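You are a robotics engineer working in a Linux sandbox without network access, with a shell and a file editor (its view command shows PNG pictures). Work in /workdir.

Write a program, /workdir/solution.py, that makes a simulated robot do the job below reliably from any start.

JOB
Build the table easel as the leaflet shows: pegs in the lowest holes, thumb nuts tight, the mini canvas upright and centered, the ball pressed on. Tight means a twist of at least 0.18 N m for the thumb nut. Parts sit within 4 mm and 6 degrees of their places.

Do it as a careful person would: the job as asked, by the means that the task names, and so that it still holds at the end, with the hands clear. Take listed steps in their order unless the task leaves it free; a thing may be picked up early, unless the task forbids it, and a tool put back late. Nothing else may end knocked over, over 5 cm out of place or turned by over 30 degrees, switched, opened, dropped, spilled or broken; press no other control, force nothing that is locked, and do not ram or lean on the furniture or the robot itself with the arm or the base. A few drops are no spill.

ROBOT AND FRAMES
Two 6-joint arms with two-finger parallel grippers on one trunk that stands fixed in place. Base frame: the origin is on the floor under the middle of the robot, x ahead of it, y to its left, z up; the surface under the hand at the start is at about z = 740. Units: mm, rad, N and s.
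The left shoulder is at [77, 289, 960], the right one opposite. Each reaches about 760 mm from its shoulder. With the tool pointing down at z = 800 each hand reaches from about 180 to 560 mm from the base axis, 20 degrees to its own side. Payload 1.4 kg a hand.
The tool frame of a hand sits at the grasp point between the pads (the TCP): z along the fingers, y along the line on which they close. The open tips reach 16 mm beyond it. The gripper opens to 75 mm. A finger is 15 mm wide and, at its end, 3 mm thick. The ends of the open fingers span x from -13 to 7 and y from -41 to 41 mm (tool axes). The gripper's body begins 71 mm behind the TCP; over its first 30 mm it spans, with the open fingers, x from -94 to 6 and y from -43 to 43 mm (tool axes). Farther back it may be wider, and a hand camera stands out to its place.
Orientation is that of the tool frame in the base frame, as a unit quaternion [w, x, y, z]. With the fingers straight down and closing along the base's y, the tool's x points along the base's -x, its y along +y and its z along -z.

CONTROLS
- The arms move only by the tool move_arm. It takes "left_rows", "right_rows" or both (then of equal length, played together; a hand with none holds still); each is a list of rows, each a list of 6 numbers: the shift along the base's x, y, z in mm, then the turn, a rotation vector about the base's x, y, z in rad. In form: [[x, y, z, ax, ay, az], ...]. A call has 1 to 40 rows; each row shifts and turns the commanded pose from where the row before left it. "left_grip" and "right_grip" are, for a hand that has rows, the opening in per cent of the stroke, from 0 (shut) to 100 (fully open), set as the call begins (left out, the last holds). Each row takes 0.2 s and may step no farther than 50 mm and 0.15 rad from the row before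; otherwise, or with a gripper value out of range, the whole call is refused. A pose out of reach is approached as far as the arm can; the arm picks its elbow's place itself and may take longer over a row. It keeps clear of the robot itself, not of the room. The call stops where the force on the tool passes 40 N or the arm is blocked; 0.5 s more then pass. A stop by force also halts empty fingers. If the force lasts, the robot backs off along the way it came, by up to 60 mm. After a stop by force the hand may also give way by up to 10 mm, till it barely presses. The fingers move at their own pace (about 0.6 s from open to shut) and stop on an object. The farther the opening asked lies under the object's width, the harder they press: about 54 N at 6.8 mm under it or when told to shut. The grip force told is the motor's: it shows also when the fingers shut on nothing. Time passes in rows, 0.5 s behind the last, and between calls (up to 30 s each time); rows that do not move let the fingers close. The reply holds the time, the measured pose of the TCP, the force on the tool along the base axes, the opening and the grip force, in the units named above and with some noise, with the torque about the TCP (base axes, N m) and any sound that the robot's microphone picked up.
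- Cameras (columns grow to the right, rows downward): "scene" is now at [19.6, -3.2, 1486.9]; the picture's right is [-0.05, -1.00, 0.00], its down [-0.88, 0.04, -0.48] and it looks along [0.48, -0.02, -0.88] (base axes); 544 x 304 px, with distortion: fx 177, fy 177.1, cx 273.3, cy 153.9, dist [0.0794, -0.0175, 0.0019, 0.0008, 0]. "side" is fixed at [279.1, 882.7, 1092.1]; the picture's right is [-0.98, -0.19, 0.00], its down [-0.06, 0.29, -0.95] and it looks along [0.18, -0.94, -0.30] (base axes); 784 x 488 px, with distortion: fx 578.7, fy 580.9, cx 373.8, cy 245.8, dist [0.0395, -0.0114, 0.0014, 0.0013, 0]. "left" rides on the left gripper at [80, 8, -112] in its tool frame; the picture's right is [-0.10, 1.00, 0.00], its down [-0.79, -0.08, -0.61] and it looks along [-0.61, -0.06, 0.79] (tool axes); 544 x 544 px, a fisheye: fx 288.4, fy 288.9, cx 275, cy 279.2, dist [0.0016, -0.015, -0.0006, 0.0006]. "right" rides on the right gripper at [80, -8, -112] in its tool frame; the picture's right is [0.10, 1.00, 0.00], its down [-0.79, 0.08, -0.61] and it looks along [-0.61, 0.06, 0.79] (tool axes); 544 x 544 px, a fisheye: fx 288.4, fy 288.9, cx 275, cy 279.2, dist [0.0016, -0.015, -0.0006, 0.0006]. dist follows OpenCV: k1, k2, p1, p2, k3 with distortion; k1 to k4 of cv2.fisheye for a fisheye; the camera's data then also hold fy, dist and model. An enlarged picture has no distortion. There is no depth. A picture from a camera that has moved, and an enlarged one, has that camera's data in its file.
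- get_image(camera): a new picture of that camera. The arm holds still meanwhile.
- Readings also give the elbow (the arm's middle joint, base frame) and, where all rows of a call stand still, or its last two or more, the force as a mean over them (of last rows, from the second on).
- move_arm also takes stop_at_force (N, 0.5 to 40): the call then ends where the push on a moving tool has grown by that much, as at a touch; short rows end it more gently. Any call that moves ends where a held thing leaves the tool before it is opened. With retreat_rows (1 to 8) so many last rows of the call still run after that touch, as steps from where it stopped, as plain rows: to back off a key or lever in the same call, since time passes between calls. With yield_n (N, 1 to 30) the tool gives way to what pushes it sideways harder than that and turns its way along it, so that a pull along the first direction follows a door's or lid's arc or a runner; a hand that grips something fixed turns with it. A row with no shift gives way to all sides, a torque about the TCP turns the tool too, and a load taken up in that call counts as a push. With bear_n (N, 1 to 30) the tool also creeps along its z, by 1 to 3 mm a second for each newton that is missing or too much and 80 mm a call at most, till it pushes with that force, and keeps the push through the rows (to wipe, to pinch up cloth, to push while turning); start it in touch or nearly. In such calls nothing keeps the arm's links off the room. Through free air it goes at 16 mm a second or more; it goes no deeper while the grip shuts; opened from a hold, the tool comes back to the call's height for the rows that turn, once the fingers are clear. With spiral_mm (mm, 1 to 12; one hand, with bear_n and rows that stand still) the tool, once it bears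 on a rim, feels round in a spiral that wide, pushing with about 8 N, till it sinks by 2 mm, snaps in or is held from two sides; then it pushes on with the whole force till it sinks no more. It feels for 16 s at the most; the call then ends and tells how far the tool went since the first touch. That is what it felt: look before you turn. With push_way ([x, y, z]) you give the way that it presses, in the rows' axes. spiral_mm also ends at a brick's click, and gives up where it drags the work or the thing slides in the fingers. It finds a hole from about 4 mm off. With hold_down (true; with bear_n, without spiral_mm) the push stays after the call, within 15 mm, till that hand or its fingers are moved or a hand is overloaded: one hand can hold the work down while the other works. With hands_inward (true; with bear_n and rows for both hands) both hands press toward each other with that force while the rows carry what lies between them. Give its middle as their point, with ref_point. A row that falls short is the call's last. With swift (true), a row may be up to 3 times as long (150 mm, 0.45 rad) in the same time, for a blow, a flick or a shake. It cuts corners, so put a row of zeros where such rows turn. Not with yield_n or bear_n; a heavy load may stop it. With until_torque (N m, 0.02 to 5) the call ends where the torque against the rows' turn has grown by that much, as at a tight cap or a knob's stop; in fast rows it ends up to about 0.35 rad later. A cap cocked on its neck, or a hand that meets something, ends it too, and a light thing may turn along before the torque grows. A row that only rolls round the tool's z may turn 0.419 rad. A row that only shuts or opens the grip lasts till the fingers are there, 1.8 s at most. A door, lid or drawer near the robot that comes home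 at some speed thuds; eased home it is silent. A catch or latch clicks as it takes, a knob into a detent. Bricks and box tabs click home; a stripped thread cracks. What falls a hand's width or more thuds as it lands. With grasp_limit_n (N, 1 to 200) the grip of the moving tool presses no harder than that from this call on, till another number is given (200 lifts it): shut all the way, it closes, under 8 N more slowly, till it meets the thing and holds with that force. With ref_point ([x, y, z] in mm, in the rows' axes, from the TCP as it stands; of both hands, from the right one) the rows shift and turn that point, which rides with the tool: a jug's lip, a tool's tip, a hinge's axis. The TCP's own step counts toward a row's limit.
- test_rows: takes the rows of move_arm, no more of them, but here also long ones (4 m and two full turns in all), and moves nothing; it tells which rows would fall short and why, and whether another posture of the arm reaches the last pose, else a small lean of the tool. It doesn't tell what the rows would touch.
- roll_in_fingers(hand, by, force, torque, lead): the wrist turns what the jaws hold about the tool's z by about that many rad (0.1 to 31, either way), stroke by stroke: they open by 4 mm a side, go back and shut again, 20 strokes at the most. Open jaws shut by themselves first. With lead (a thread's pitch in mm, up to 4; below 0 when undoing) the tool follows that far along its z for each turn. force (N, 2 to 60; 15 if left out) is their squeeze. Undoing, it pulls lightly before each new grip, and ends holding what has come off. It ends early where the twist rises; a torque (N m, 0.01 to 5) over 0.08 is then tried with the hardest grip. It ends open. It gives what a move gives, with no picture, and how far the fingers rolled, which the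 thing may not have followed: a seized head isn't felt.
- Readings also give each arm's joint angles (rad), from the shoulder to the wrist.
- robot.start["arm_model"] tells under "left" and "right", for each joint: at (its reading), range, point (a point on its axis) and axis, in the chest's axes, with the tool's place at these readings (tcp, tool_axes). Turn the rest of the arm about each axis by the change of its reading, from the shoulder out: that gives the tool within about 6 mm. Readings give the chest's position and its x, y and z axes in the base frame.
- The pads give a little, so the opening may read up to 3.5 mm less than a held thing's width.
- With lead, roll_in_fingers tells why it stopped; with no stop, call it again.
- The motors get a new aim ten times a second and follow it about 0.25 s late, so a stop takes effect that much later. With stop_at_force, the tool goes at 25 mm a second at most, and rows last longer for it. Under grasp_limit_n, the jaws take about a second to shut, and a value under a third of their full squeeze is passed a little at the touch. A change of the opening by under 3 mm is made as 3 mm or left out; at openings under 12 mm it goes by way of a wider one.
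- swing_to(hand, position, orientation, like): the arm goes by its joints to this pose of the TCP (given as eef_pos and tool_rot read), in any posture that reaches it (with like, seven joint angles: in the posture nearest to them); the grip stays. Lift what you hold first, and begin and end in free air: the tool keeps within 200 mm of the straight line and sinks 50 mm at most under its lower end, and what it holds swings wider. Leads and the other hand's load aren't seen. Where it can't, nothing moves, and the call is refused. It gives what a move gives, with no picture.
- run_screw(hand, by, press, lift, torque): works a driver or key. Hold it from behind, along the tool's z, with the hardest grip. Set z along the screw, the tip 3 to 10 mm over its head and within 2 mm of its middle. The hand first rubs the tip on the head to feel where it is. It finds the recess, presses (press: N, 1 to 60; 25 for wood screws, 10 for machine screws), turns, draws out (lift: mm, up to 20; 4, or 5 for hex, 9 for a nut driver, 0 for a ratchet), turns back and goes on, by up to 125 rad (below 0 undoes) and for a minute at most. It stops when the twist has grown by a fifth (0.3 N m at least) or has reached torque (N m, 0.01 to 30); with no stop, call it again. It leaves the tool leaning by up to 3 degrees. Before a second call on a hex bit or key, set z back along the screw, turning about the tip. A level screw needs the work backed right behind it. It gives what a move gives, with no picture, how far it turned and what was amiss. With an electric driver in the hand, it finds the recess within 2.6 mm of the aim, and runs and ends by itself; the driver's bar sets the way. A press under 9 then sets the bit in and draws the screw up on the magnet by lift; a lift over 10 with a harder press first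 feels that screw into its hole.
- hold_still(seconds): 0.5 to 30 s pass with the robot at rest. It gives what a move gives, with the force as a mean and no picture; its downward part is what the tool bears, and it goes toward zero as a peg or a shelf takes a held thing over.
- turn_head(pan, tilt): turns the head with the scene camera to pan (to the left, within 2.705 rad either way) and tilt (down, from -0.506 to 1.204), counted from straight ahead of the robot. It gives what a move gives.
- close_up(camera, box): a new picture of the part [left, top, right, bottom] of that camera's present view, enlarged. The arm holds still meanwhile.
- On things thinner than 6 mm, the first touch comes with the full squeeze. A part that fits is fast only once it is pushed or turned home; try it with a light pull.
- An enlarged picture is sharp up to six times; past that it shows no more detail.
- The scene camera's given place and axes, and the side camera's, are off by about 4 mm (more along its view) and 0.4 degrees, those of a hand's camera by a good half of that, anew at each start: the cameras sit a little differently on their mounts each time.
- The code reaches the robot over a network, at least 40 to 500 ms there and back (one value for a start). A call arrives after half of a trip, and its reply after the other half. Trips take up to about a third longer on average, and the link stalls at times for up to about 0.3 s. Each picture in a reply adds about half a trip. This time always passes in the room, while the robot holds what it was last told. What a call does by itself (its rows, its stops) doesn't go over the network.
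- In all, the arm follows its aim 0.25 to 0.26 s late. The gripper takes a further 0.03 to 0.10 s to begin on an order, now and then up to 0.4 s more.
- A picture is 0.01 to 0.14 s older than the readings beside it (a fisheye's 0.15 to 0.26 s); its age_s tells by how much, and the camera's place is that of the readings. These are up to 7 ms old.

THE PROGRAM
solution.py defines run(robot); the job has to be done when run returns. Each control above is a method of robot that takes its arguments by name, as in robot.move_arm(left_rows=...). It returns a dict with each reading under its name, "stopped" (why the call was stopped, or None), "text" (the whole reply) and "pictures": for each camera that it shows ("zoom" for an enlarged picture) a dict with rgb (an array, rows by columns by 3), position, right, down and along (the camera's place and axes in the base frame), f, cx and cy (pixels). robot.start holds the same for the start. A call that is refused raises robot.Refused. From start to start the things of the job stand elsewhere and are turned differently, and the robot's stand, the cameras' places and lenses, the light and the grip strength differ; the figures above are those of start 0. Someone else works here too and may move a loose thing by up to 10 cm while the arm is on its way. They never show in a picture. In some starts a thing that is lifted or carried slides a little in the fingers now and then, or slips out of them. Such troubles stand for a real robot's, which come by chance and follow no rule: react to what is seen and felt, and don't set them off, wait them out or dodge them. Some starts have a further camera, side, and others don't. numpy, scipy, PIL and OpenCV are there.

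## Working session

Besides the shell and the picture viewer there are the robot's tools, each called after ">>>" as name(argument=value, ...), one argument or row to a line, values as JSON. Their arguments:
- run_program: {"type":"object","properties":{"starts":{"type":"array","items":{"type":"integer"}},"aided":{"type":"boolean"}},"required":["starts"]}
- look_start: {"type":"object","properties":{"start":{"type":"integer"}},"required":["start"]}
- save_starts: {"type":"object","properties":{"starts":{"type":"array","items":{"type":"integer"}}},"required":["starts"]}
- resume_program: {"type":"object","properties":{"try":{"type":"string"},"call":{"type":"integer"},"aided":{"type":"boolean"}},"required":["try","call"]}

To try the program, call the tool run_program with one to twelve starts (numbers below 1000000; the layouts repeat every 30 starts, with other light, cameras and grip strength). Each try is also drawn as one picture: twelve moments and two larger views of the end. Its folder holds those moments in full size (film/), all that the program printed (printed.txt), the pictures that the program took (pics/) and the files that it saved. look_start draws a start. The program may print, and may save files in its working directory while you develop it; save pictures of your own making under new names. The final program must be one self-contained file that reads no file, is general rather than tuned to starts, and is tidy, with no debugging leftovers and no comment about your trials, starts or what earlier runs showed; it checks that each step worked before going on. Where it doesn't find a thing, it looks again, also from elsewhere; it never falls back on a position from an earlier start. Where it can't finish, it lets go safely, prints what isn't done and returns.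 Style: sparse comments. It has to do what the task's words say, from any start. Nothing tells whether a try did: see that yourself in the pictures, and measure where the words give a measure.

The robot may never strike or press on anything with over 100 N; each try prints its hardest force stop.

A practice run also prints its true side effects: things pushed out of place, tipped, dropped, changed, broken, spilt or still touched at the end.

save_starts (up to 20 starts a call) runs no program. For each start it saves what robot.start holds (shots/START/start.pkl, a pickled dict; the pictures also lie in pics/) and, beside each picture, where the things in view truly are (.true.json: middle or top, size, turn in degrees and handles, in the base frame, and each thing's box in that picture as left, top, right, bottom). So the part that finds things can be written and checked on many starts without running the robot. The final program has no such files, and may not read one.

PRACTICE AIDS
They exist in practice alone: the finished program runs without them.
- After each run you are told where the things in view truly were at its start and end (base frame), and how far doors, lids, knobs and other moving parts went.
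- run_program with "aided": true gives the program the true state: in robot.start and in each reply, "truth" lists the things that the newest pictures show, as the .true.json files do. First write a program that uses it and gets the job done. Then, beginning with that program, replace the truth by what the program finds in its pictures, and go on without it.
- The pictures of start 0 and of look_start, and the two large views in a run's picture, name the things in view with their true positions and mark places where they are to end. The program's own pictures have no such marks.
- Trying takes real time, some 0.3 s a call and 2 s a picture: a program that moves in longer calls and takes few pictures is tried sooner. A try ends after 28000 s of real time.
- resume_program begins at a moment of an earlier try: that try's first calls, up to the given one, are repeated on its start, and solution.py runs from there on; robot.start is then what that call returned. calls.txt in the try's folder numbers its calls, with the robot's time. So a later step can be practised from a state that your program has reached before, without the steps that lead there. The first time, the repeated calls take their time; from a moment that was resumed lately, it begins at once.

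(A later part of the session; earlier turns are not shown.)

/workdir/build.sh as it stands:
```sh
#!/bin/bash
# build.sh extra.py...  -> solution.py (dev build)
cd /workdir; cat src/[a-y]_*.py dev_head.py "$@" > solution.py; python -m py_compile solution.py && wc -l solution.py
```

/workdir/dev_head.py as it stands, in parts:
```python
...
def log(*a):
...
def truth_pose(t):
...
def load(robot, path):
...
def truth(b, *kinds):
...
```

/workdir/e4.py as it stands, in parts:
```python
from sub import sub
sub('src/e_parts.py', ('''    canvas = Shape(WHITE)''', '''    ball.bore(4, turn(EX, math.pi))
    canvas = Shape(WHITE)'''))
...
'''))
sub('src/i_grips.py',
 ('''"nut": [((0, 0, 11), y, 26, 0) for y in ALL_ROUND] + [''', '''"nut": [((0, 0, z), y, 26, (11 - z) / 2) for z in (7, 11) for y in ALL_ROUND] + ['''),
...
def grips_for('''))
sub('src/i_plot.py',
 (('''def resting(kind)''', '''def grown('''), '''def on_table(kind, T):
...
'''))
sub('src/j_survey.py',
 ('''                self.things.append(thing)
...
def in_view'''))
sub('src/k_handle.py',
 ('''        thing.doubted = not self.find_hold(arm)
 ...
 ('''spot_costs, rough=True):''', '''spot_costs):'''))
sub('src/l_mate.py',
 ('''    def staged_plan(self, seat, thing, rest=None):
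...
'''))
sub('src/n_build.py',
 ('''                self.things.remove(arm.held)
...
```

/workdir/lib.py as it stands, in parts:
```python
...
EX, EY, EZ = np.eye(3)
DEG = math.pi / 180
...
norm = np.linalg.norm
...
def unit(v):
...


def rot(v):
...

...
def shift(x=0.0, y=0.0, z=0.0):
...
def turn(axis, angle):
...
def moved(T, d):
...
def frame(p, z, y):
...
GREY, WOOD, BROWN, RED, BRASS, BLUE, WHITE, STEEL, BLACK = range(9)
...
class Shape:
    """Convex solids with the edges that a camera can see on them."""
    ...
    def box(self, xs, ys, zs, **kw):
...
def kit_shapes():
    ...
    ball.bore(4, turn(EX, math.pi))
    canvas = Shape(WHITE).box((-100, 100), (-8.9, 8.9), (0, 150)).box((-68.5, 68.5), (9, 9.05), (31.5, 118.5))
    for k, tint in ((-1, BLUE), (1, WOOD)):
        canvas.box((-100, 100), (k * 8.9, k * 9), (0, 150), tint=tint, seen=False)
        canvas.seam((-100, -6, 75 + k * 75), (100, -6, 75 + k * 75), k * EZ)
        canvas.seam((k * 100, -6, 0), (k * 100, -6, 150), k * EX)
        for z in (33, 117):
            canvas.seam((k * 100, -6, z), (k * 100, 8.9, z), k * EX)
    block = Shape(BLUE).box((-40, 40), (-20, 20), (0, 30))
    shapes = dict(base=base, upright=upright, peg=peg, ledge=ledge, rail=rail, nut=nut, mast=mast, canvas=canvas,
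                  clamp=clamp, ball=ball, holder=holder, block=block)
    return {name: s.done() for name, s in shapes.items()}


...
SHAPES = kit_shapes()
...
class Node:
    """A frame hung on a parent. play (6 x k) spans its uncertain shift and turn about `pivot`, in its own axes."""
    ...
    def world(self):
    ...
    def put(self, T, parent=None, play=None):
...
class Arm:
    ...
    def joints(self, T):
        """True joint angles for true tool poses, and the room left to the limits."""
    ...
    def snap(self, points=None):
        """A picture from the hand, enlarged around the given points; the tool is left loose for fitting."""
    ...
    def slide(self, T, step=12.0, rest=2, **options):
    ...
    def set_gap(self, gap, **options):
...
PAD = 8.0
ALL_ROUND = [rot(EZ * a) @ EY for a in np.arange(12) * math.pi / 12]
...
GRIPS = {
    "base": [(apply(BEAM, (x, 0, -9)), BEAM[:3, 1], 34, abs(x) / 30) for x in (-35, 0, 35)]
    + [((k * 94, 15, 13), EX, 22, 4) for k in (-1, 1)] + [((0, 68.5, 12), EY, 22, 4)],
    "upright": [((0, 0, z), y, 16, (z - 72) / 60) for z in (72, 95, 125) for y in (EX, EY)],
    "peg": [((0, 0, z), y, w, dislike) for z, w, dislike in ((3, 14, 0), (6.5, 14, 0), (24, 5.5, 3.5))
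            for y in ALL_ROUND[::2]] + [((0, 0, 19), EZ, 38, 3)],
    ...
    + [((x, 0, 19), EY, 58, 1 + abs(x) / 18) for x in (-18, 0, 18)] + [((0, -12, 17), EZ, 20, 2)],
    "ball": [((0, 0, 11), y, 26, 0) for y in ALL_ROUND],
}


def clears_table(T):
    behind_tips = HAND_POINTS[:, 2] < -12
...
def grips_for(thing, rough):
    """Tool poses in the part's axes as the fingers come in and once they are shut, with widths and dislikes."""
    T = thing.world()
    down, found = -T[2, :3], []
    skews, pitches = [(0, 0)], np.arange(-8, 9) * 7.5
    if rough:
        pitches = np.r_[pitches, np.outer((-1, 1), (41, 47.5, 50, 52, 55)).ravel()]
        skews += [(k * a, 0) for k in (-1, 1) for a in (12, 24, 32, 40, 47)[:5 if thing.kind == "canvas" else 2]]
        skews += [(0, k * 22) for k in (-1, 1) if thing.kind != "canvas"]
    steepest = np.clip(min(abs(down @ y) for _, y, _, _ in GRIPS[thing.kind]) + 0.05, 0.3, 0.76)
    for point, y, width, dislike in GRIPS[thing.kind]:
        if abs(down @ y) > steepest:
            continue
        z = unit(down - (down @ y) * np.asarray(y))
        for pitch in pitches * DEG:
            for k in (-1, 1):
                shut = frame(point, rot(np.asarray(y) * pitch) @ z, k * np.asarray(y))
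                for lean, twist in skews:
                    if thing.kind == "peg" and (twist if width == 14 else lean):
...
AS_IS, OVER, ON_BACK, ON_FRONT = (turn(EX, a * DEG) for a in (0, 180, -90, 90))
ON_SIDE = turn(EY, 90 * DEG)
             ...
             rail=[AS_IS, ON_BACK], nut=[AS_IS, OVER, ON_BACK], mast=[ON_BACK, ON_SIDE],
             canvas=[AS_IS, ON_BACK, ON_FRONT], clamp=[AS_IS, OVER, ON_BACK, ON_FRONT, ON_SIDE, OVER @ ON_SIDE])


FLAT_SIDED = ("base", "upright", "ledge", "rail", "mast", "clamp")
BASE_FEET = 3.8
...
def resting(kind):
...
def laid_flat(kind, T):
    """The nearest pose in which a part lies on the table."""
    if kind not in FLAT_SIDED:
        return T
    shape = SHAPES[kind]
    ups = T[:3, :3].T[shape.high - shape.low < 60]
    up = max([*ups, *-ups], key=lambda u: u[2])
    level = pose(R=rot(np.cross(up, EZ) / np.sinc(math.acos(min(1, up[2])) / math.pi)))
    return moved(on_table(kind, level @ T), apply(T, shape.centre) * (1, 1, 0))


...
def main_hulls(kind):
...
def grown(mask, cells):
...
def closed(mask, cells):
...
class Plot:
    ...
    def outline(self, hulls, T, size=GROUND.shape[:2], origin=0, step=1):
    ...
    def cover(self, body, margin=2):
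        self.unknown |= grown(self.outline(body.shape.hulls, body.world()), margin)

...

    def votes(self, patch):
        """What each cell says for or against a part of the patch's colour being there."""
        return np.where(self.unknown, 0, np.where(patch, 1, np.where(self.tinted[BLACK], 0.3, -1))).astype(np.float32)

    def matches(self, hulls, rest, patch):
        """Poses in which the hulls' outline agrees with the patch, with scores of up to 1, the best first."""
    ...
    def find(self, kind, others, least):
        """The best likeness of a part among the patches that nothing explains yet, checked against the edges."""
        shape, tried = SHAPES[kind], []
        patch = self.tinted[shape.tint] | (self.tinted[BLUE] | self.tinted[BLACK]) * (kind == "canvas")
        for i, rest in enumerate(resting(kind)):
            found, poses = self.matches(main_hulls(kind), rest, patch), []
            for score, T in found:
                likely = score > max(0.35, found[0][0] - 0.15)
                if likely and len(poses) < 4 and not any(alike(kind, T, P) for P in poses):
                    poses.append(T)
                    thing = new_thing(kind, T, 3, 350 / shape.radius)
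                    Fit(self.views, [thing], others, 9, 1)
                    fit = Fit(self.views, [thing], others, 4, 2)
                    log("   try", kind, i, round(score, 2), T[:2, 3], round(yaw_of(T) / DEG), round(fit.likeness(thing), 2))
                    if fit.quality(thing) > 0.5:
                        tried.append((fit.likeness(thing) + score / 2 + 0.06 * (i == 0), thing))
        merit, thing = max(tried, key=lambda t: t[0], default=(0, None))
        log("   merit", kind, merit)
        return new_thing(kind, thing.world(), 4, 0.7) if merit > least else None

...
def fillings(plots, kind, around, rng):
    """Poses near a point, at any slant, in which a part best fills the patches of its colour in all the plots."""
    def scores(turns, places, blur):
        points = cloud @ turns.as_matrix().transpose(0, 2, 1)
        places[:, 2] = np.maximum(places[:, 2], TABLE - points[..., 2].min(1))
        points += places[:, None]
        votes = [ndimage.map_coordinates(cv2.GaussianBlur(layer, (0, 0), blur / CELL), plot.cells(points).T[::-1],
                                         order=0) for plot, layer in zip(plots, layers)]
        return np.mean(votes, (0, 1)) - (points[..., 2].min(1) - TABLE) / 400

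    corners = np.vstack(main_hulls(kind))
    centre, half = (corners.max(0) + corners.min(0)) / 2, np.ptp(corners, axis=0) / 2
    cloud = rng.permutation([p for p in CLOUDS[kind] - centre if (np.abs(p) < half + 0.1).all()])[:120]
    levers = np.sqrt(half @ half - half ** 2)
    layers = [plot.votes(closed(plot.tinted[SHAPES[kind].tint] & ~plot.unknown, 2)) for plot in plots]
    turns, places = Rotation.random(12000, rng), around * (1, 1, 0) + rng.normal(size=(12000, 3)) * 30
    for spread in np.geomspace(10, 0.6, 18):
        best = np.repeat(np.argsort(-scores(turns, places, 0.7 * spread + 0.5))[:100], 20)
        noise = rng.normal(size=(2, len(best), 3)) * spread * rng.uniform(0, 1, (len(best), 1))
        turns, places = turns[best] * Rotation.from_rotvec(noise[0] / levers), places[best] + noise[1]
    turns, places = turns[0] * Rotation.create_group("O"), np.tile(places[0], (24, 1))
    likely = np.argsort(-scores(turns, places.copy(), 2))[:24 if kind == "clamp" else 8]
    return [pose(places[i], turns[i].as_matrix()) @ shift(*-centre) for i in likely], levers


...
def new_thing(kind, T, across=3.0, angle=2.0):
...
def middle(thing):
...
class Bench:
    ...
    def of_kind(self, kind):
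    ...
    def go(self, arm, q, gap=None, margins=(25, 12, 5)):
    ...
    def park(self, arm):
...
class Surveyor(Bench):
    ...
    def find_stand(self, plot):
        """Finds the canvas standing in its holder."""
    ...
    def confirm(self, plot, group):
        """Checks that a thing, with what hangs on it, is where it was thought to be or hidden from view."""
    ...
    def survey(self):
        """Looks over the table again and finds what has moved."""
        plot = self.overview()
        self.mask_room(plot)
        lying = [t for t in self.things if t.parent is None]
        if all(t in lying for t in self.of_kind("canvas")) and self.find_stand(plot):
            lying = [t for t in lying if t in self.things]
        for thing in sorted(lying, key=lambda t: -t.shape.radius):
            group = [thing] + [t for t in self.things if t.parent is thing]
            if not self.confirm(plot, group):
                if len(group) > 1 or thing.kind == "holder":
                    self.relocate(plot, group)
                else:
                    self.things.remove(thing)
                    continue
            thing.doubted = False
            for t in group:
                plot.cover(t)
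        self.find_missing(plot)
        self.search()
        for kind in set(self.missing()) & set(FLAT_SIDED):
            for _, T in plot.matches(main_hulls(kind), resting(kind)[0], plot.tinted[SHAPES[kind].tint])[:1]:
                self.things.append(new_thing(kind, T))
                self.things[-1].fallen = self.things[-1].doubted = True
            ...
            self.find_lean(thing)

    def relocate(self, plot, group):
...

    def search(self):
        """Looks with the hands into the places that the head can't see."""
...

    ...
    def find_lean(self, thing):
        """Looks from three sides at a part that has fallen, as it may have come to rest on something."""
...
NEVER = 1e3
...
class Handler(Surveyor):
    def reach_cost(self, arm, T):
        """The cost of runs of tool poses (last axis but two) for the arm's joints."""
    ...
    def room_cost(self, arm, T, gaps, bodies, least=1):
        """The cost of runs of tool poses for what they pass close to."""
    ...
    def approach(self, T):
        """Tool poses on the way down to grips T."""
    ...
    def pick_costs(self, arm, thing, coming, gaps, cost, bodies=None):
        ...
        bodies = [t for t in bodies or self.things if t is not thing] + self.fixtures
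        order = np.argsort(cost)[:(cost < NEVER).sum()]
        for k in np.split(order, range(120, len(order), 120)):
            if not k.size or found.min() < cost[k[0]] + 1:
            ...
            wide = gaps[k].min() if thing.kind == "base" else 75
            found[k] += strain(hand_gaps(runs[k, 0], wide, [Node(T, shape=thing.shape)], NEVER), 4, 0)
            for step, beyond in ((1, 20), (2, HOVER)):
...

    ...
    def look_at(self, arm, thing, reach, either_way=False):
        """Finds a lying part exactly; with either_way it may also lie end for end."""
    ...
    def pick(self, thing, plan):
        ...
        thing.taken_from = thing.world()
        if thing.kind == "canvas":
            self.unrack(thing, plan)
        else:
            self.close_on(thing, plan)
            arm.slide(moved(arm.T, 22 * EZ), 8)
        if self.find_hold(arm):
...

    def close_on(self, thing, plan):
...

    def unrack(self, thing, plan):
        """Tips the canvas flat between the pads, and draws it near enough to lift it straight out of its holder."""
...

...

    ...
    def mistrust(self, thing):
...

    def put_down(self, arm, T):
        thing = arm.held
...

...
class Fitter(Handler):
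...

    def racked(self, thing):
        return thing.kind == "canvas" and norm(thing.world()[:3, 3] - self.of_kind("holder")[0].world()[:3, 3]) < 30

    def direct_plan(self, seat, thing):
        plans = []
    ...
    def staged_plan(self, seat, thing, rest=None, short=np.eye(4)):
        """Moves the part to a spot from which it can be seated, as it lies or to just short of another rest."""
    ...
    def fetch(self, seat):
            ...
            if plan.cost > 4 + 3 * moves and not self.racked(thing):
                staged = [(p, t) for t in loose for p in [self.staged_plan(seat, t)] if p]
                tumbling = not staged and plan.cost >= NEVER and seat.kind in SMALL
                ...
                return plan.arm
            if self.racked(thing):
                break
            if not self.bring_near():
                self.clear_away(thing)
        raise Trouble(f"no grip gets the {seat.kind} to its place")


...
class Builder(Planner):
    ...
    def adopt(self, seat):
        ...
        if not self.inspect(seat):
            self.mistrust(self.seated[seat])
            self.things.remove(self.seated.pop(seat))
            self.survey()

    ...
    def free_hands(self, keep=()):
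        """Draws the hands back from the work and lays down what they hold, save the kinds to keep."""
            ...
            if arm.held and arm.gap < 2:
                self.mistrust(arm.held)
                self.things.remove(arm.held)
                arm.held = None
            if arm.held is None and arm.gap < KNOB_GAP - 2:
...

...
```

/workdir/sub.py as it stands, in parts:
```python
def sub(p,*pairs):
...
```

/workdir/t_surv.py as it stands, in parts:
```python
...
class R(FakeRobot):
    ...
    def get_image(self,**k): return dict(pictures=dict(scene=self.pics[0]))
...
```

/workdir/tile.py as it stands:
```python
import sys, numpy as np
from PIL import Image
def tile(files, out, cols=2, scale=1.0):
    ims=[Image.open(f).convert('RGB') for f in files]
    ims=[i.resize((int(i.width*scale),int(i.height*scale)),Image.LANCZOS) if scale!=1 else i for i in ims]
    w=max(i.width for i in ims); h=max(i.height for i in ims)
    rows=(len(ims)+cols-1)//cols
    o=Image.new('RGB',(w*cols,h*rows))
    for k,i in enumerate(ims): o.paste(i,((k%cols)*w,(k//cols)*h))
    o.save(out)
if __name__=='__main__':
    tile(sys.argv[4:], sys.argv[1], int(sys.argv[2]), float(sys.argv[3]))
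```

```bash
cd /workdir && cat > x23.py <<'E'
def run(robot):
    b, more = load(robot, '070_start189/state_t704.pkl')
    b.free_hands()
    for a in b.arms: b.park(a)
    t = [t for t in b.robot.get_image(camera='scene')['truth'] if t['name'] == 'mini canvas'][0]
    log(t)
    T = truth_pose(t); thing = new_thing('canvas', T); b.things.append(thing)
    log(T)
    arm = b.arms[1]
    down = -T[2, :3]
    def attempt(point, y, width, pitches):
        T = thing.world()
        G = np.array([frame(point, rot(np.asarray(y) * p * DEG) @ down, k * np.asarray(y)) @ shift(z=-PAD) for p in pitches for k in (-1, 1)])
        c = b.reach_cost(arm, b.approach(T @ G)) + b.room_cost(arm, b.approach(T @ G), np.full(len(G), width + 15), [x for x in b.things if x is not thing] + b.fixtures) + np.repeat(np.abs(pitches), 2) / 30
        log('costs', c)
        return c.min(), G[c.argmin()]
    opts = [attempt(np.array([sx * 80, 0, 75 + sz * 55]), unit(np.array([sx, 0, -sz])), 56, [-30, -15, 0, 15, 30]) for sx in (-1, 1) for sz in (-1, 1)]
    c, G = min(opts, key=lambda o: o[0])
    b.go(arm, arm.joints(b.approach(thing.world() @ G)[-1])[0], 75)
    b.look_at(arm, thing, 14)
    arm.slide(b.approach(thing.world() @ G)[1], trust=0.4)
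    b.look_at(arm, thing, 5)
    arm.slide(thing.world() @ G, 6, stop_at_force=14)
    arm.snap()
    arm.set_gap(0); log('gap', arm.gap, arm.force); arm.set_gap(0); log('gap', arm.gap, arm.force)
    arm.snap()
    arm.slide(moved(arm.T, 30 * EZ), 5); log('gap', arm.gap, arm.force, truth(b, 'canvas'))
    arm.slide(moved(arm.T, 50 * EZ), 5); log('gap', arm.gap, arm.force, truth(b, 'canvas'))
    arm.snap()
E
./build.sh x10.py x23.py
```

```text
3179 solution.py
```

>>> resume_program(
  try="070_start189",
  call=704,
  aided=true,
)

```text
start 189: the program crashed; ended at 1697 s after 8 calls; force stops 0; side effects: none; picture: runs/072_start189/film.png
truly, at the start (base frame, mm): easel base middle [402.0, 237.0, 764.0], turned -124.0 degrees; easel upright middle [498.0, 482.0, 748.0], turned -1.0 degrees; ledge peg middle [312.0, -65.0, 747.0], turned 113.0 degrees; easel upright middle [407.0, 483.0, 748.0], turned 9.0 degrees; ledge peg middle [618.0, -172.0, 747.0], turned -94.0 degrees; canvas ledge middle [430.0, 24.0, 750.0], turned -167.0 degrees; cross rail middle [435.0, -72.0, 748.0], turned 178.0 degrees; easel mast middle [329.0, 561.0, 746.0], turned 1.0 degrees; mini canvas middle [678.0, 510.0, 821.0], turned -118.0 degrees; canvas clamp middle [363.0, -250.0, 753.0], turned -109.0 degrees; thumb nut middle [630.0, 191.0, 747.0], turned -11.0 degrees; thumb nut middle [650.0, -69.0, 747.0], turned -12.0 degrees; mast ball middle [645.0, 244.0, 751.0], turned 34.0 degrees; wine charm box middle [380.0, -590.0, 753.0], turned -82.0 degrees; peg holder middle [360.0, -150.0, 755.0], turned -90.0 degrees; varnish jar middle [380.0, -690.0, 760.0], turned -90.0 degrees
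truly, at the end (base frame, mm): easel base middle [392.0, 120.0, 764.0], turned -180.0 degrees; easel upright middle [327.0, 131.0, 848.0], turned -1.0 degrees; ledge peg middle [457.0, 143.0, 803.0], turned 178.0 degrees; easel upright middle [457.0, 131.0, 848.0], turned 0.0 degrees; ledge peg middle [327.0, 144.0, 803.0], turned 172.0 degrees; canvas ledge middle [392.0, 150.0, 821.0], turned -180.0 degrees; cross rail middle [391.0, 117.0, 915.0], turned -180.0 degrees; easel mast middle [392.0, 122.0, 887.0], turned 0.0 degrees; mini canvas middle [514.0, -254.0, 763.0], turned 135.0 degrees; canvas clamp middle [363.0, -250.0, 753.0], turned -109.0 degrees; thumb nut middle [327.0, 115.0, 930.0], turned 5.0 degrees; thumb nut middle [457.0, 116.0, 930.0], turned -57.0 degrees; mast ball middle [645.0, 244.0, 751.0], turned 34.0 degrees; peg holder middle [360.0, -150.0, 755.0], turned -90.0 degrees; leaflet middle [825.0, 75.0, 873.0], turned -97.0 degrees
Traceback (most recent call last):
  File "solution.py", line 3170, in run
    b.look_at(arm, thing, 14)
    ~~~~~~~~~^^^^^^^^^^^^^^^^
  File "solution.py", line 1905, in look_at
    raise Trouble(f"the {thing.kind} isn't where it was")
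<run_path>.Trouble: the canvas isn't where it was
```

```bash
cd /workdir; d=$(ls -d runs/072*); cat $d/log.txt | cut -c1-250; cat $d/printed.txt; python tile.py tmp/a.png 3 0.9 $(ls $d/pics/*right.png $d/pics/*zoom.png | sort | tail -5)
```

```text
{'name': 'mini canvas', 'centre': [567.0, -184.0, 815.0], 'size': [200.0, 150.0, 18.0], 'yaw': 139.0, 'tilt': 90, 'foot_top_z': [740.0, 890.0]}
[[  -0.75   -0.66   -0.    567.  ]
 [   0.66   -0.75   -0.   -184.  ]
 [   0.      0.      1.    740.  ]
 [   0.      0.      0.      1.  ]]
costs [1001.   1001.   1000.5  1000.5  1000.   1000.   1000.5  1000.5     2.92    1.11]
costs [1001.  1001.  1000.5 1000.5 1000.  1000.  1000.5 1000.5 1001.  1001. ]
costs [1001.     1.  1000.5    0.5 1000.     0.  1000.5 1000.5 1001.  1001. ]
costs [1001.      1.   1000.5     0.5  1000.   1000.   1000.5  1000.51 1001.   2001.  ]
look canvas 0.09 [0.27] [-1.37  2.65  0.    0.    0.    5.15] [-0.11  0.04  1.07 -0.06 -0.03  0.02]
     shown 1
Traceback (most recent call last):
  File "solution.py", line 3170, in run
    b.look_at(arm, thing, 14)
    ~~~~~~~~~^^^^^^^^^^^^^^^^
  File "solution.py", line 1905, in look_at
    raise Trouble(f"the {thing.kind} isn't where it was")
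<run_path>.Trouble: the canvas isn't where it wasls: cannot access 'runs/072_start189/pics/*zoom.png': No such file or directory
```

View /workdir/tmp/a.png

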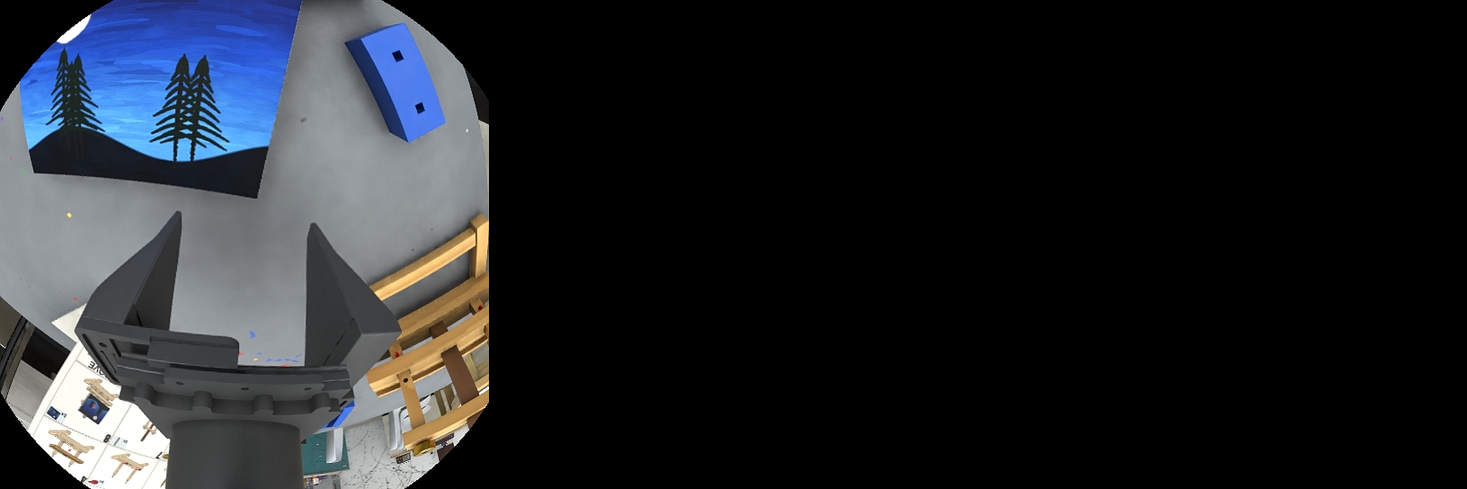

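```bash
cd /workdir && sed -n 640,700p runs/070_start189/log.txt | cut -c1-200; sed -n 700,722p runs/070_start189/calls.txt | cut -c1-150; sed -n 740,752p runs/062_start114/calls.txt | cut -c1-150; python tile.py tmp/a.png 4 0.7 $(ls runs/070_start189/pics/* | grep png | awk -F/ '{split($4,a,"_"); if (a[1]+0>704 && a[1]+0<716) print}' | head -4) $(ls runs/062_start114/pics/* | grep png | awk -F/ '{split($4,a,"_"); if (a[1]+0>742 && a[1]+0<756) print}' | head -4)
```

```text
TROUBLE the canvas has slipped from the fingers 
SAVED t704 call 704
stand 0.1735867174943573
confirm base 0.97 0.97
confirm holder 0.9 0.99
confirm block 0.97 0.97
confirm clamp 0.89 0.97
confirm ball 0.86 1.0
   merit canvas 0
found canvas None
   merit canvas 0
found canvas None
   try canvas 1 0.5 [ 646.29 -237.58] 105 0.37
   try canvas 1 0.5 [ 501.4  -276.41] -75 0.32
   try canvas 1 0.49 [ 651.77 -242.41] 90 0.58
   try canvas 1 0.49 [ 501.77 -242.41] -90 0.54
   try canvas 2 0.5 [ 501.38 -276.22] 105 0.17
   try canvas 2 0.5 [ 646.27 -237.4 ] -75 0.13
   try canvas 2 0.49 [ 501.74 -242.23] 90 0.31
   try canvas 2 0.49 [ 651.74 -242.23] -90 0.31
   merit canvas 0
found canvas None
   try canvas 1 0.5 [ 646.29 -237.58] 105 0.37
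   try canvas 1 0.5 [ 501.4  -276.41] -75 0.32
   try canvas 1 0.49 [ 651.77 -242.41] 90 0.58
   try canvas 1 0.49 [ 501.77 -242.41] -90 0.54
   try canvas 2 0.5 [ 501.38 -276.22] 105 0.17
   try canvas 2 0.5 [ 646.27 -237.4 ] -75 0.13
   try canvas 2 0.49 [ 501.74 -242.23] 90 0.31
   try canvas 2 0.49 [ 651.74 -242.23] -90 0.31
   merit canvas 0
found canvas None
   try canvas 1 0.6 [815.8  590.63] 0 0.31
   try canvas 1 0.6 [815.8  740.63] 180 0.36
   try canvas 1 0.55 [916.94 691.77] 90 0.31
   try canvas 1 0.55 [766.94 691.77] -90 0.32
   try canvas 2 0.6 [815.64 743.24] 0 0.2
   try canvas 2 0.6 [815.64 593.24] 180 0.21
   try canvas 2 0.55 [766.77 691.46] 90 0.28
   try canvas 2 0.55 [916.77 691.46] -90 0.23
   merit canvas 0
found canvas None
   try canvas 1 0.6 [815.8  590.63] 0 0.31
   try canvas 1 0.6 [815.8  740.63] 180 0.36
   try canvas 1 0.55 [916.94 691.77] 90 0.31
   try canvas 1 0.55 [766.94 691.77] -90 0.32
   try canvas 2 0.6 [815.64 743.24] 0 0.2
   try canvas 2 0.6 [815.64 593.24] 180 0.21
   try canvas 2 0.55 [766.77 691.46] 90 0.28
   try canvas 2 0.55 [916.77 691.46] -90 0.23
   merit canvas 0
found canvas None
   merit canvas 0
found canvas None
   merit canvas 0
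found canvas None
   merit canvas 0
found canvas None
   merit canvas 0
found canvas None
   merit canvas 0
700 1668.3 s move_arm
701 1670.1 s move_arm
702 1671.5 s move_arm
703 1672.8 s move_arm
704 1675.1 s move_arm
705 1676.9 s move_arm
706 1678.9 s move_arm
707 1680.8 s move_arm
708 1682.5 s move_arm
709 1687.3 s move_arm
710 1687.6 s close_up
711 1688.0 s close_up
712 1688.4 s close_up
713 1688.8 s close_up
714 1698.5 s move_arm
715 1698.8 s get_image
716 1708.7 s move_arm
717 1714.2 s move_arm
718 1714.5 s get_image
719 1725.0 s move_arm
720 1731.7 s move_arm
721 1731.9 s get_image
722 1738.7 s move_arm
740 1807.8 s move_arm
741 1808.2 s get_image
742 1811.7 s move_arm
743 1813.5 s move_arm
744 1815.8 s move_arm
745 1817.6 s move_arm
746 1822.7 s move_arm
747 1824.6 s move_arm
748 1824.9 s close_up
749 1825.4 s close_up
750 1825.9 s close_up
751 1826.4 s close_up
752 1834.5 s move_arm
```

View /workdir/tmp/a.png

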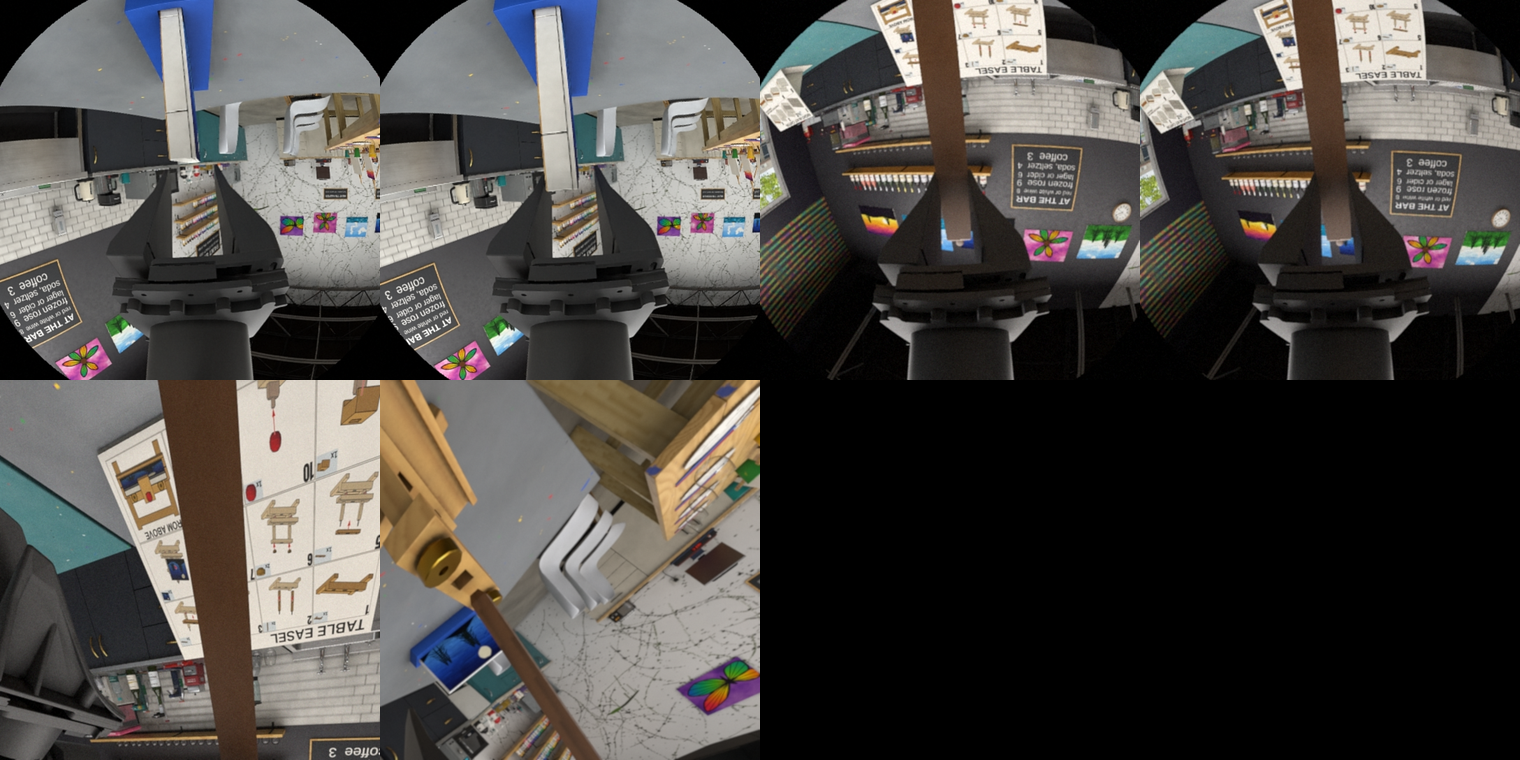

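```bash
cd /workdir && cat calls.py; python calls.py 070_start189 4 380 710 711 712 713 715 718 721 && cp tmp/a.png tmp/b.png; python calls.py 062_start114 4 380 748 749 750 751 && python -c "
import cv2,numpy as np
a,b=cv2.imread('tmp/b.png'),cv2.imread('tmp/a.png'); w=min(a.shape[1],b.shape[1]); cv2.imwrite('tmp/a.png',np.vstack([a[:,:w],b[:,:w]]))"
```

```text
import pickle, glob, json, sys
exec(open('/workdir/off.py').read())
d=sys.argv[1]; cols=int(sys.argv[2]); size=int(sys.argv[3])
ims=[cv2.resize(pic_of(d,int(c)).rgb,(size,size),interpolation=cv2.INTER_AREA) for c in sys.argv[4:]]
while len(ims)%cols: ims.append(ims[0]*0)
write(np.vstack([np.hstack(ims[i:i+cols]) for i in range(0,len(ims),cols)]))
```

View /workdir/tmp/a.png

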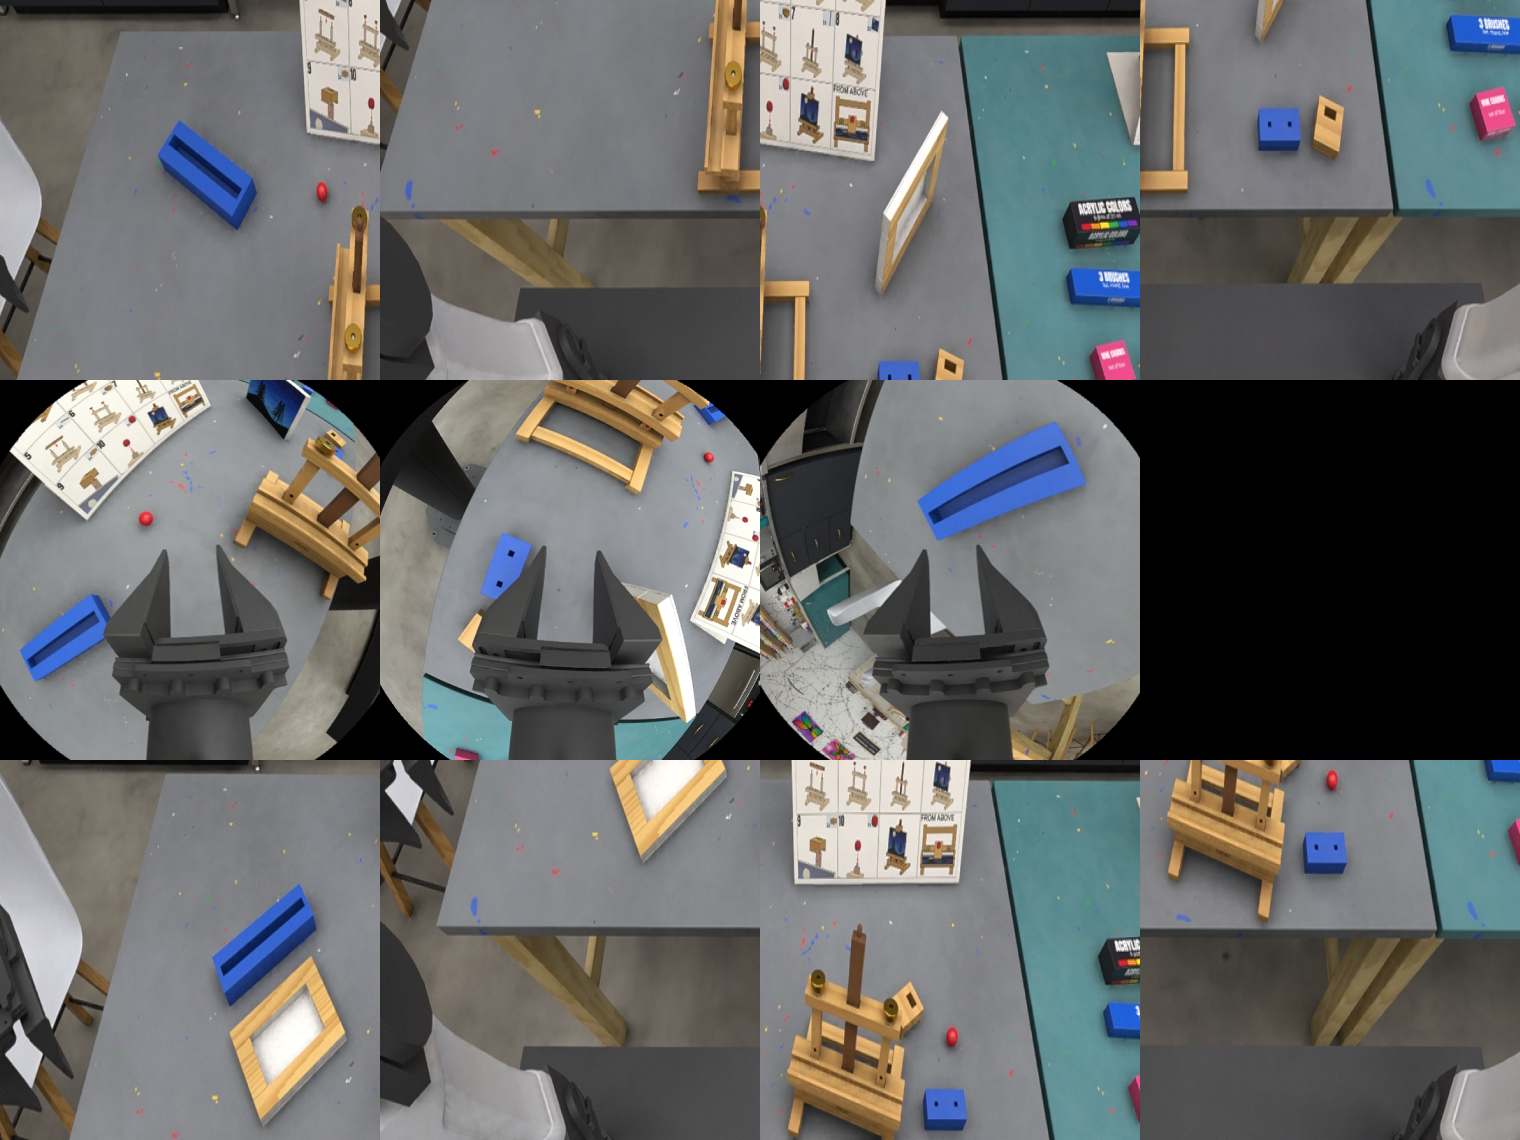

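```bash
cd /workdir && python - <<'E'
from sub import sub
sub('src/i_plot.py',
('FLAT_SIDED = ("base", "upright", "ledge", "rail", "mast", "clamp")', 'FLAT_SIDED = ("base", "upright", "ledge", "rail", "mast", "clamp", "canvas")'),
('''ON_SIDE, OVER @ ON_SIDE])


FLAT''', '''ON_SIDE, OVER @ ON_SIDE])
FLAT'''),
('shape.high - shape.low < 60]', 'shape.high - shape.low < 160]'),
('''    def votes(self, patch):''', '''    def patch(self, kind):
        tints = (WHITE, BLUE, BLACK, WOOD) if kind == "canvas" else (SHAPES[kind].tint,)
        return np.any([self.tinted[tint] for tint in tints], 0)

    def votes(self, patch):'''),
('''        patch = self.tinted[shape.tint] | (self.tinted[BLUE] | self.tinted[BLACK]) * (kind == "canvas")
''', ''),
('self.matches(main_hulls(kind), rest, patch), []', 'self.matches(main_hulls(kind), rest, self.patch(kind)), []'),
('closed(plot.tinted[SHAPES[kind].tint] & ~plot.unknown, 2)', 'closed(plot.patch(kind) & ~plot.unknown, 2)'))
sub('src/j_survey.py',
('''        if all(t in lying for t in self.of_kind("canvas")) and self.find_stand(plot):''',
 '''        if all(t in lying and not t.fallen for t in self.of_kind("canvas")) and self.find_stand(plot):'''),
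('''            if not self.confirm(plot, group):
                if len(group) > 1 or thing.kind == "holder":
                    self.relocate(plot, group)
                else:
                    self.things.remove(thing)
                    continue
            thing.doubted = False
            for t in group:
                plot.cover(t)
''', '''            if thing.kind == "canvas" and thing.fallen or not self.confirm(plot, group):
                if thing.kind == "canvas":
                    self.find_canvas(plot, thing)
                elif len(group) > 1 or thing.kind == "holder":
                    self.relocate(plot, group)
                else:
                    self.things.remove(thing)
            thing.doubted = False
            for t in set(group) & set(self.things):
                plot.cover(t)
'''),
('resting(kind)[0], plot.tinted[SHAPES[kind].tint])[:1]', 'resting(kind)[0], plot.patch(kind))[:1]'),
('''    def search(self):''', '''    def find_canvas(self, plot, canvas):
        """Finds the canvas after a fall; as its back shows no top or bottom, it is taken to have turned the least."""
        before, bare = canvas.world(), copy.copy(plot)
        bare.cover(self.of_kind("holder")[0], 4)
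        found = [m for T in resting("canvas") for m in bare.matches(main_hulls("canvas"), T, bare.patch("canvas"))]
        canvas.put(max(found, key=lambda f: f[0], default=(0, before))[1]).doubted = True
        log("CANVAS guess", max([f[0] for f in found], default=0), middle(canvas), canvas.world()[2, :3])
        self.find_lean(canvas)
        if (canvas.world() * before)[:3, ::2].sum() < 0:
            canvas.put(canvas.world() @ shift(z=150) @ turn(EY, math.pi))

    def search(self):'''))
sub('src/i_plot.py', ('self.unknown |= grown(self.outline(body.shape.hulls, body.world()), margin)', 'self.unknown = self.unknown | grown(self.outline(body.shape.hulls, body.world()), margin)'))
sub('src/i_grips.py',
('''    "ball": [((0, 0, 11), y, 26, 0) for y in ALL_ROUND],
}
''', '''    "ball": [((0, 0, 11), y, 26, 0) for y in ALL_ROUND],
}
# A canvas that lies on its face is taken by a bar of its frame.
BAR_GRIPS = [(np.array((0, 7, 75)) + k * to_bar * y, y, 33, 0) for y, to_bar in ((EX, 83.5), (EZ, 58.5)) for k in (-1, 1)]
'''),
('''    skews, pitches = [(0, 0)], np.arange(-8, 9) * 7.5
    if rough:''', '''    skews, pitches = [(0, 0)], np.arange(-8, 9) * 7.5
    grips = BAR_GRIPS if thing.kind == "canvas" and down[1] < -0.7 else GRIPS[thing.kind]
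    if rough and grips is not BAR_GRIPS:'''),
('for _, y, _, _ in GRIPS[thing.kind]) + 0.05', 'for _, y, _, _ in grips) + 0.05'),
('for point, y, width, dislike in GRIPS[thing.kind]:', 'for point, y, width, dislike in grips:'))
sub('src/e_parts.py',
('''    block = Shape(BLUE)''', '''    stretcher = Shape(WOOD).box((-100, 100), (-9, -6), (0, 150))
    for k in (-1, 1):
        stretcher.box((k * 67, k * 100), (-6, 9), (0, 150)).box((-67, 67), (-6, 9), (75 + k * 42, 75 + k * 75))
    block = Shape(BLUE)'''),
('holder=holder, block=block)', 'holder=holder, block=block, stretcher=stretcher)'))
sub('src/k_handle.py',
('''        order = np.argsort(cost)[:(cost < NEVER).sum()]
''', '''        itself = Node(T, shape=SHAPES["stretcher" if thing.kind == "canvas" else thing.kind])
        order = np.argsort(cost)[:(cost < NEVER).sum()]
'''),
('wide, [Node(T, shape=thing.shape)], NEVER)', 'wide, [itself], NEVER)'),
('''        if thing.kind == "canvas":
            self.unrack(thing, plan)
        else:
            self.close_on(thing, plan)
            arm.slide(moved(arm.T, 22 * EZ), 8)''', '''        if self.racked(thing):
            self.unrack(thing, plan)
        else:
            self.close_on(thing, plan)
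            arm.slide(moved(arm.T, (42 if thing.kind == "canvas" else 22) * EZ), 8)'''),
('''    def unrack(self, thing, plan):''', '''    def racked(self, thing):
        return thing.kind == "canvas" and norm(thing.world()[:3, 3] - self.of_kind("holder")[0].world()[:3, 3]) < 20

    def unrack(self, thing, plan):'''),
('''    def put_down(self, arm, T):''', '''    def lose(self, thing):
        """Gives up a part that has fallen; the canvas may well be standing there, so the arms go on avoiding it."""
        self.mistrust(thing.put(thing.world()))
        if thing.kind != "canvas":
            self.things.remove(thing)

    def put_down(self, arm, T):'''))
sub('src/l_mate.py',
('''    def racked(self, thing):
        return thing.kind == "canvas" and norm(thing.world()[:3, 3] - self.of_kind("holder")[0].world()[:3, 3]) < 30

''', ''),
('''                staged = [(p, t) for t in loose for p in [self.staged_plan(seat, t)] if p]''',
'''                rest = resting("canvas")[0] if seat.kind == "canvas" else None
                staged = [(p, t) for t in loose for p in [self.staged_plan(seat, t, rest)] if p]'''))
sub('src/n_build.py',
('''            self.mistrust(self.seated[seat])
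            self.things.remove(self.seated.pop(seat))
''', '''            self.lose(self.seated.pop(seat))
'''),
('''                self.mistrust(arm.held)
                self.things.remove(arm.held)
''', '''                self.lose(arm.held)
'''))
E
cat src/[a-y]_*.py > lib.py; python final.py tmp/f.py; cat off.py; grep -n "unknown |=" src/*.py; grep -n "SAVED" runs/062_start114/log.txt | tail -12
```

```text
long 1043 122 BAR_GRIPS = [(np.array((0, 7, 75)) + k * to_bar * y, y, 33, 0) for y, 
undefined set()
unused globals [] ['numpy']
unused attrs set()
3040 lines
exec(open('/workdir/fake.py').read())
from PIL import Image
class Null:
    calls=0
    class Refused(Exception): pass
def save(*a,**k): pass
def load(path):
    class U(pickle.Unpickler):
        def persistent_load(self, p):
            return Null() if p[0] == 'robot' else globals()[p[1]] if p[0] == 'class' else SHAPES[p[1]] if p[0] == 'shape' else SEATS[p[1]]
    b, calls, more = U(open('/workdir/runs/' + path, 'rb')).load()
    return b
def pic_of(d,call):
    calls=[l.split() for l in open(f'/workdir/runs/{d}/calls.txt')]
    pc=[int(c[0]) for c in calls if c[3] in('close_up','get_image')]
    pics=sorted([p for p in glob.glob(f'/workdir/runs/{d}/pics/*.png') if not p.split('/')[-1].startswith('000_')],key=lambda p:int(p.split('/')[-1].split('_')[0]))
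    p=dict(zip(pc[len(pc)-len(pics):],pics))[call]
    j=json.load(open(p[:-4]+'.json')); j['rgb']=np.array(Image.open(p).convert('RGB'))
    return View(j)
def write(*ims): cv2.imwrite('/workdir/tmp/a.png',np.hstack(ims)[...,::-1])
src/j_survey.py:30:        plot.unknown |= ((GROUND[..., 0] < self.edge - beyond) | (GROUND[..., 1] < self.ends[0])
src/j_survey.py:34:        plot.unknown |= plot.outline(PLATFORM.shape.hulls[:1], np.eye(4))
src/j_survey.py:38:            plot.unknown |= plot.outline(cubes, np.eye(4))
577:SAVED 7h593 call 593
653:SAVED 8 call 675
669:SAVED 8h692 call 692
695:SAVED 9 call 729
707:SAVED t742 call 742
817:SAVED t800 call 800
825:SAVED t808 call 808
833:SAVED t816 call 816
841:SAVED t824 call 824
849:SAVED t831 call 831
857:SAVED t838 call 838
865:SAVED t845 call 845
```

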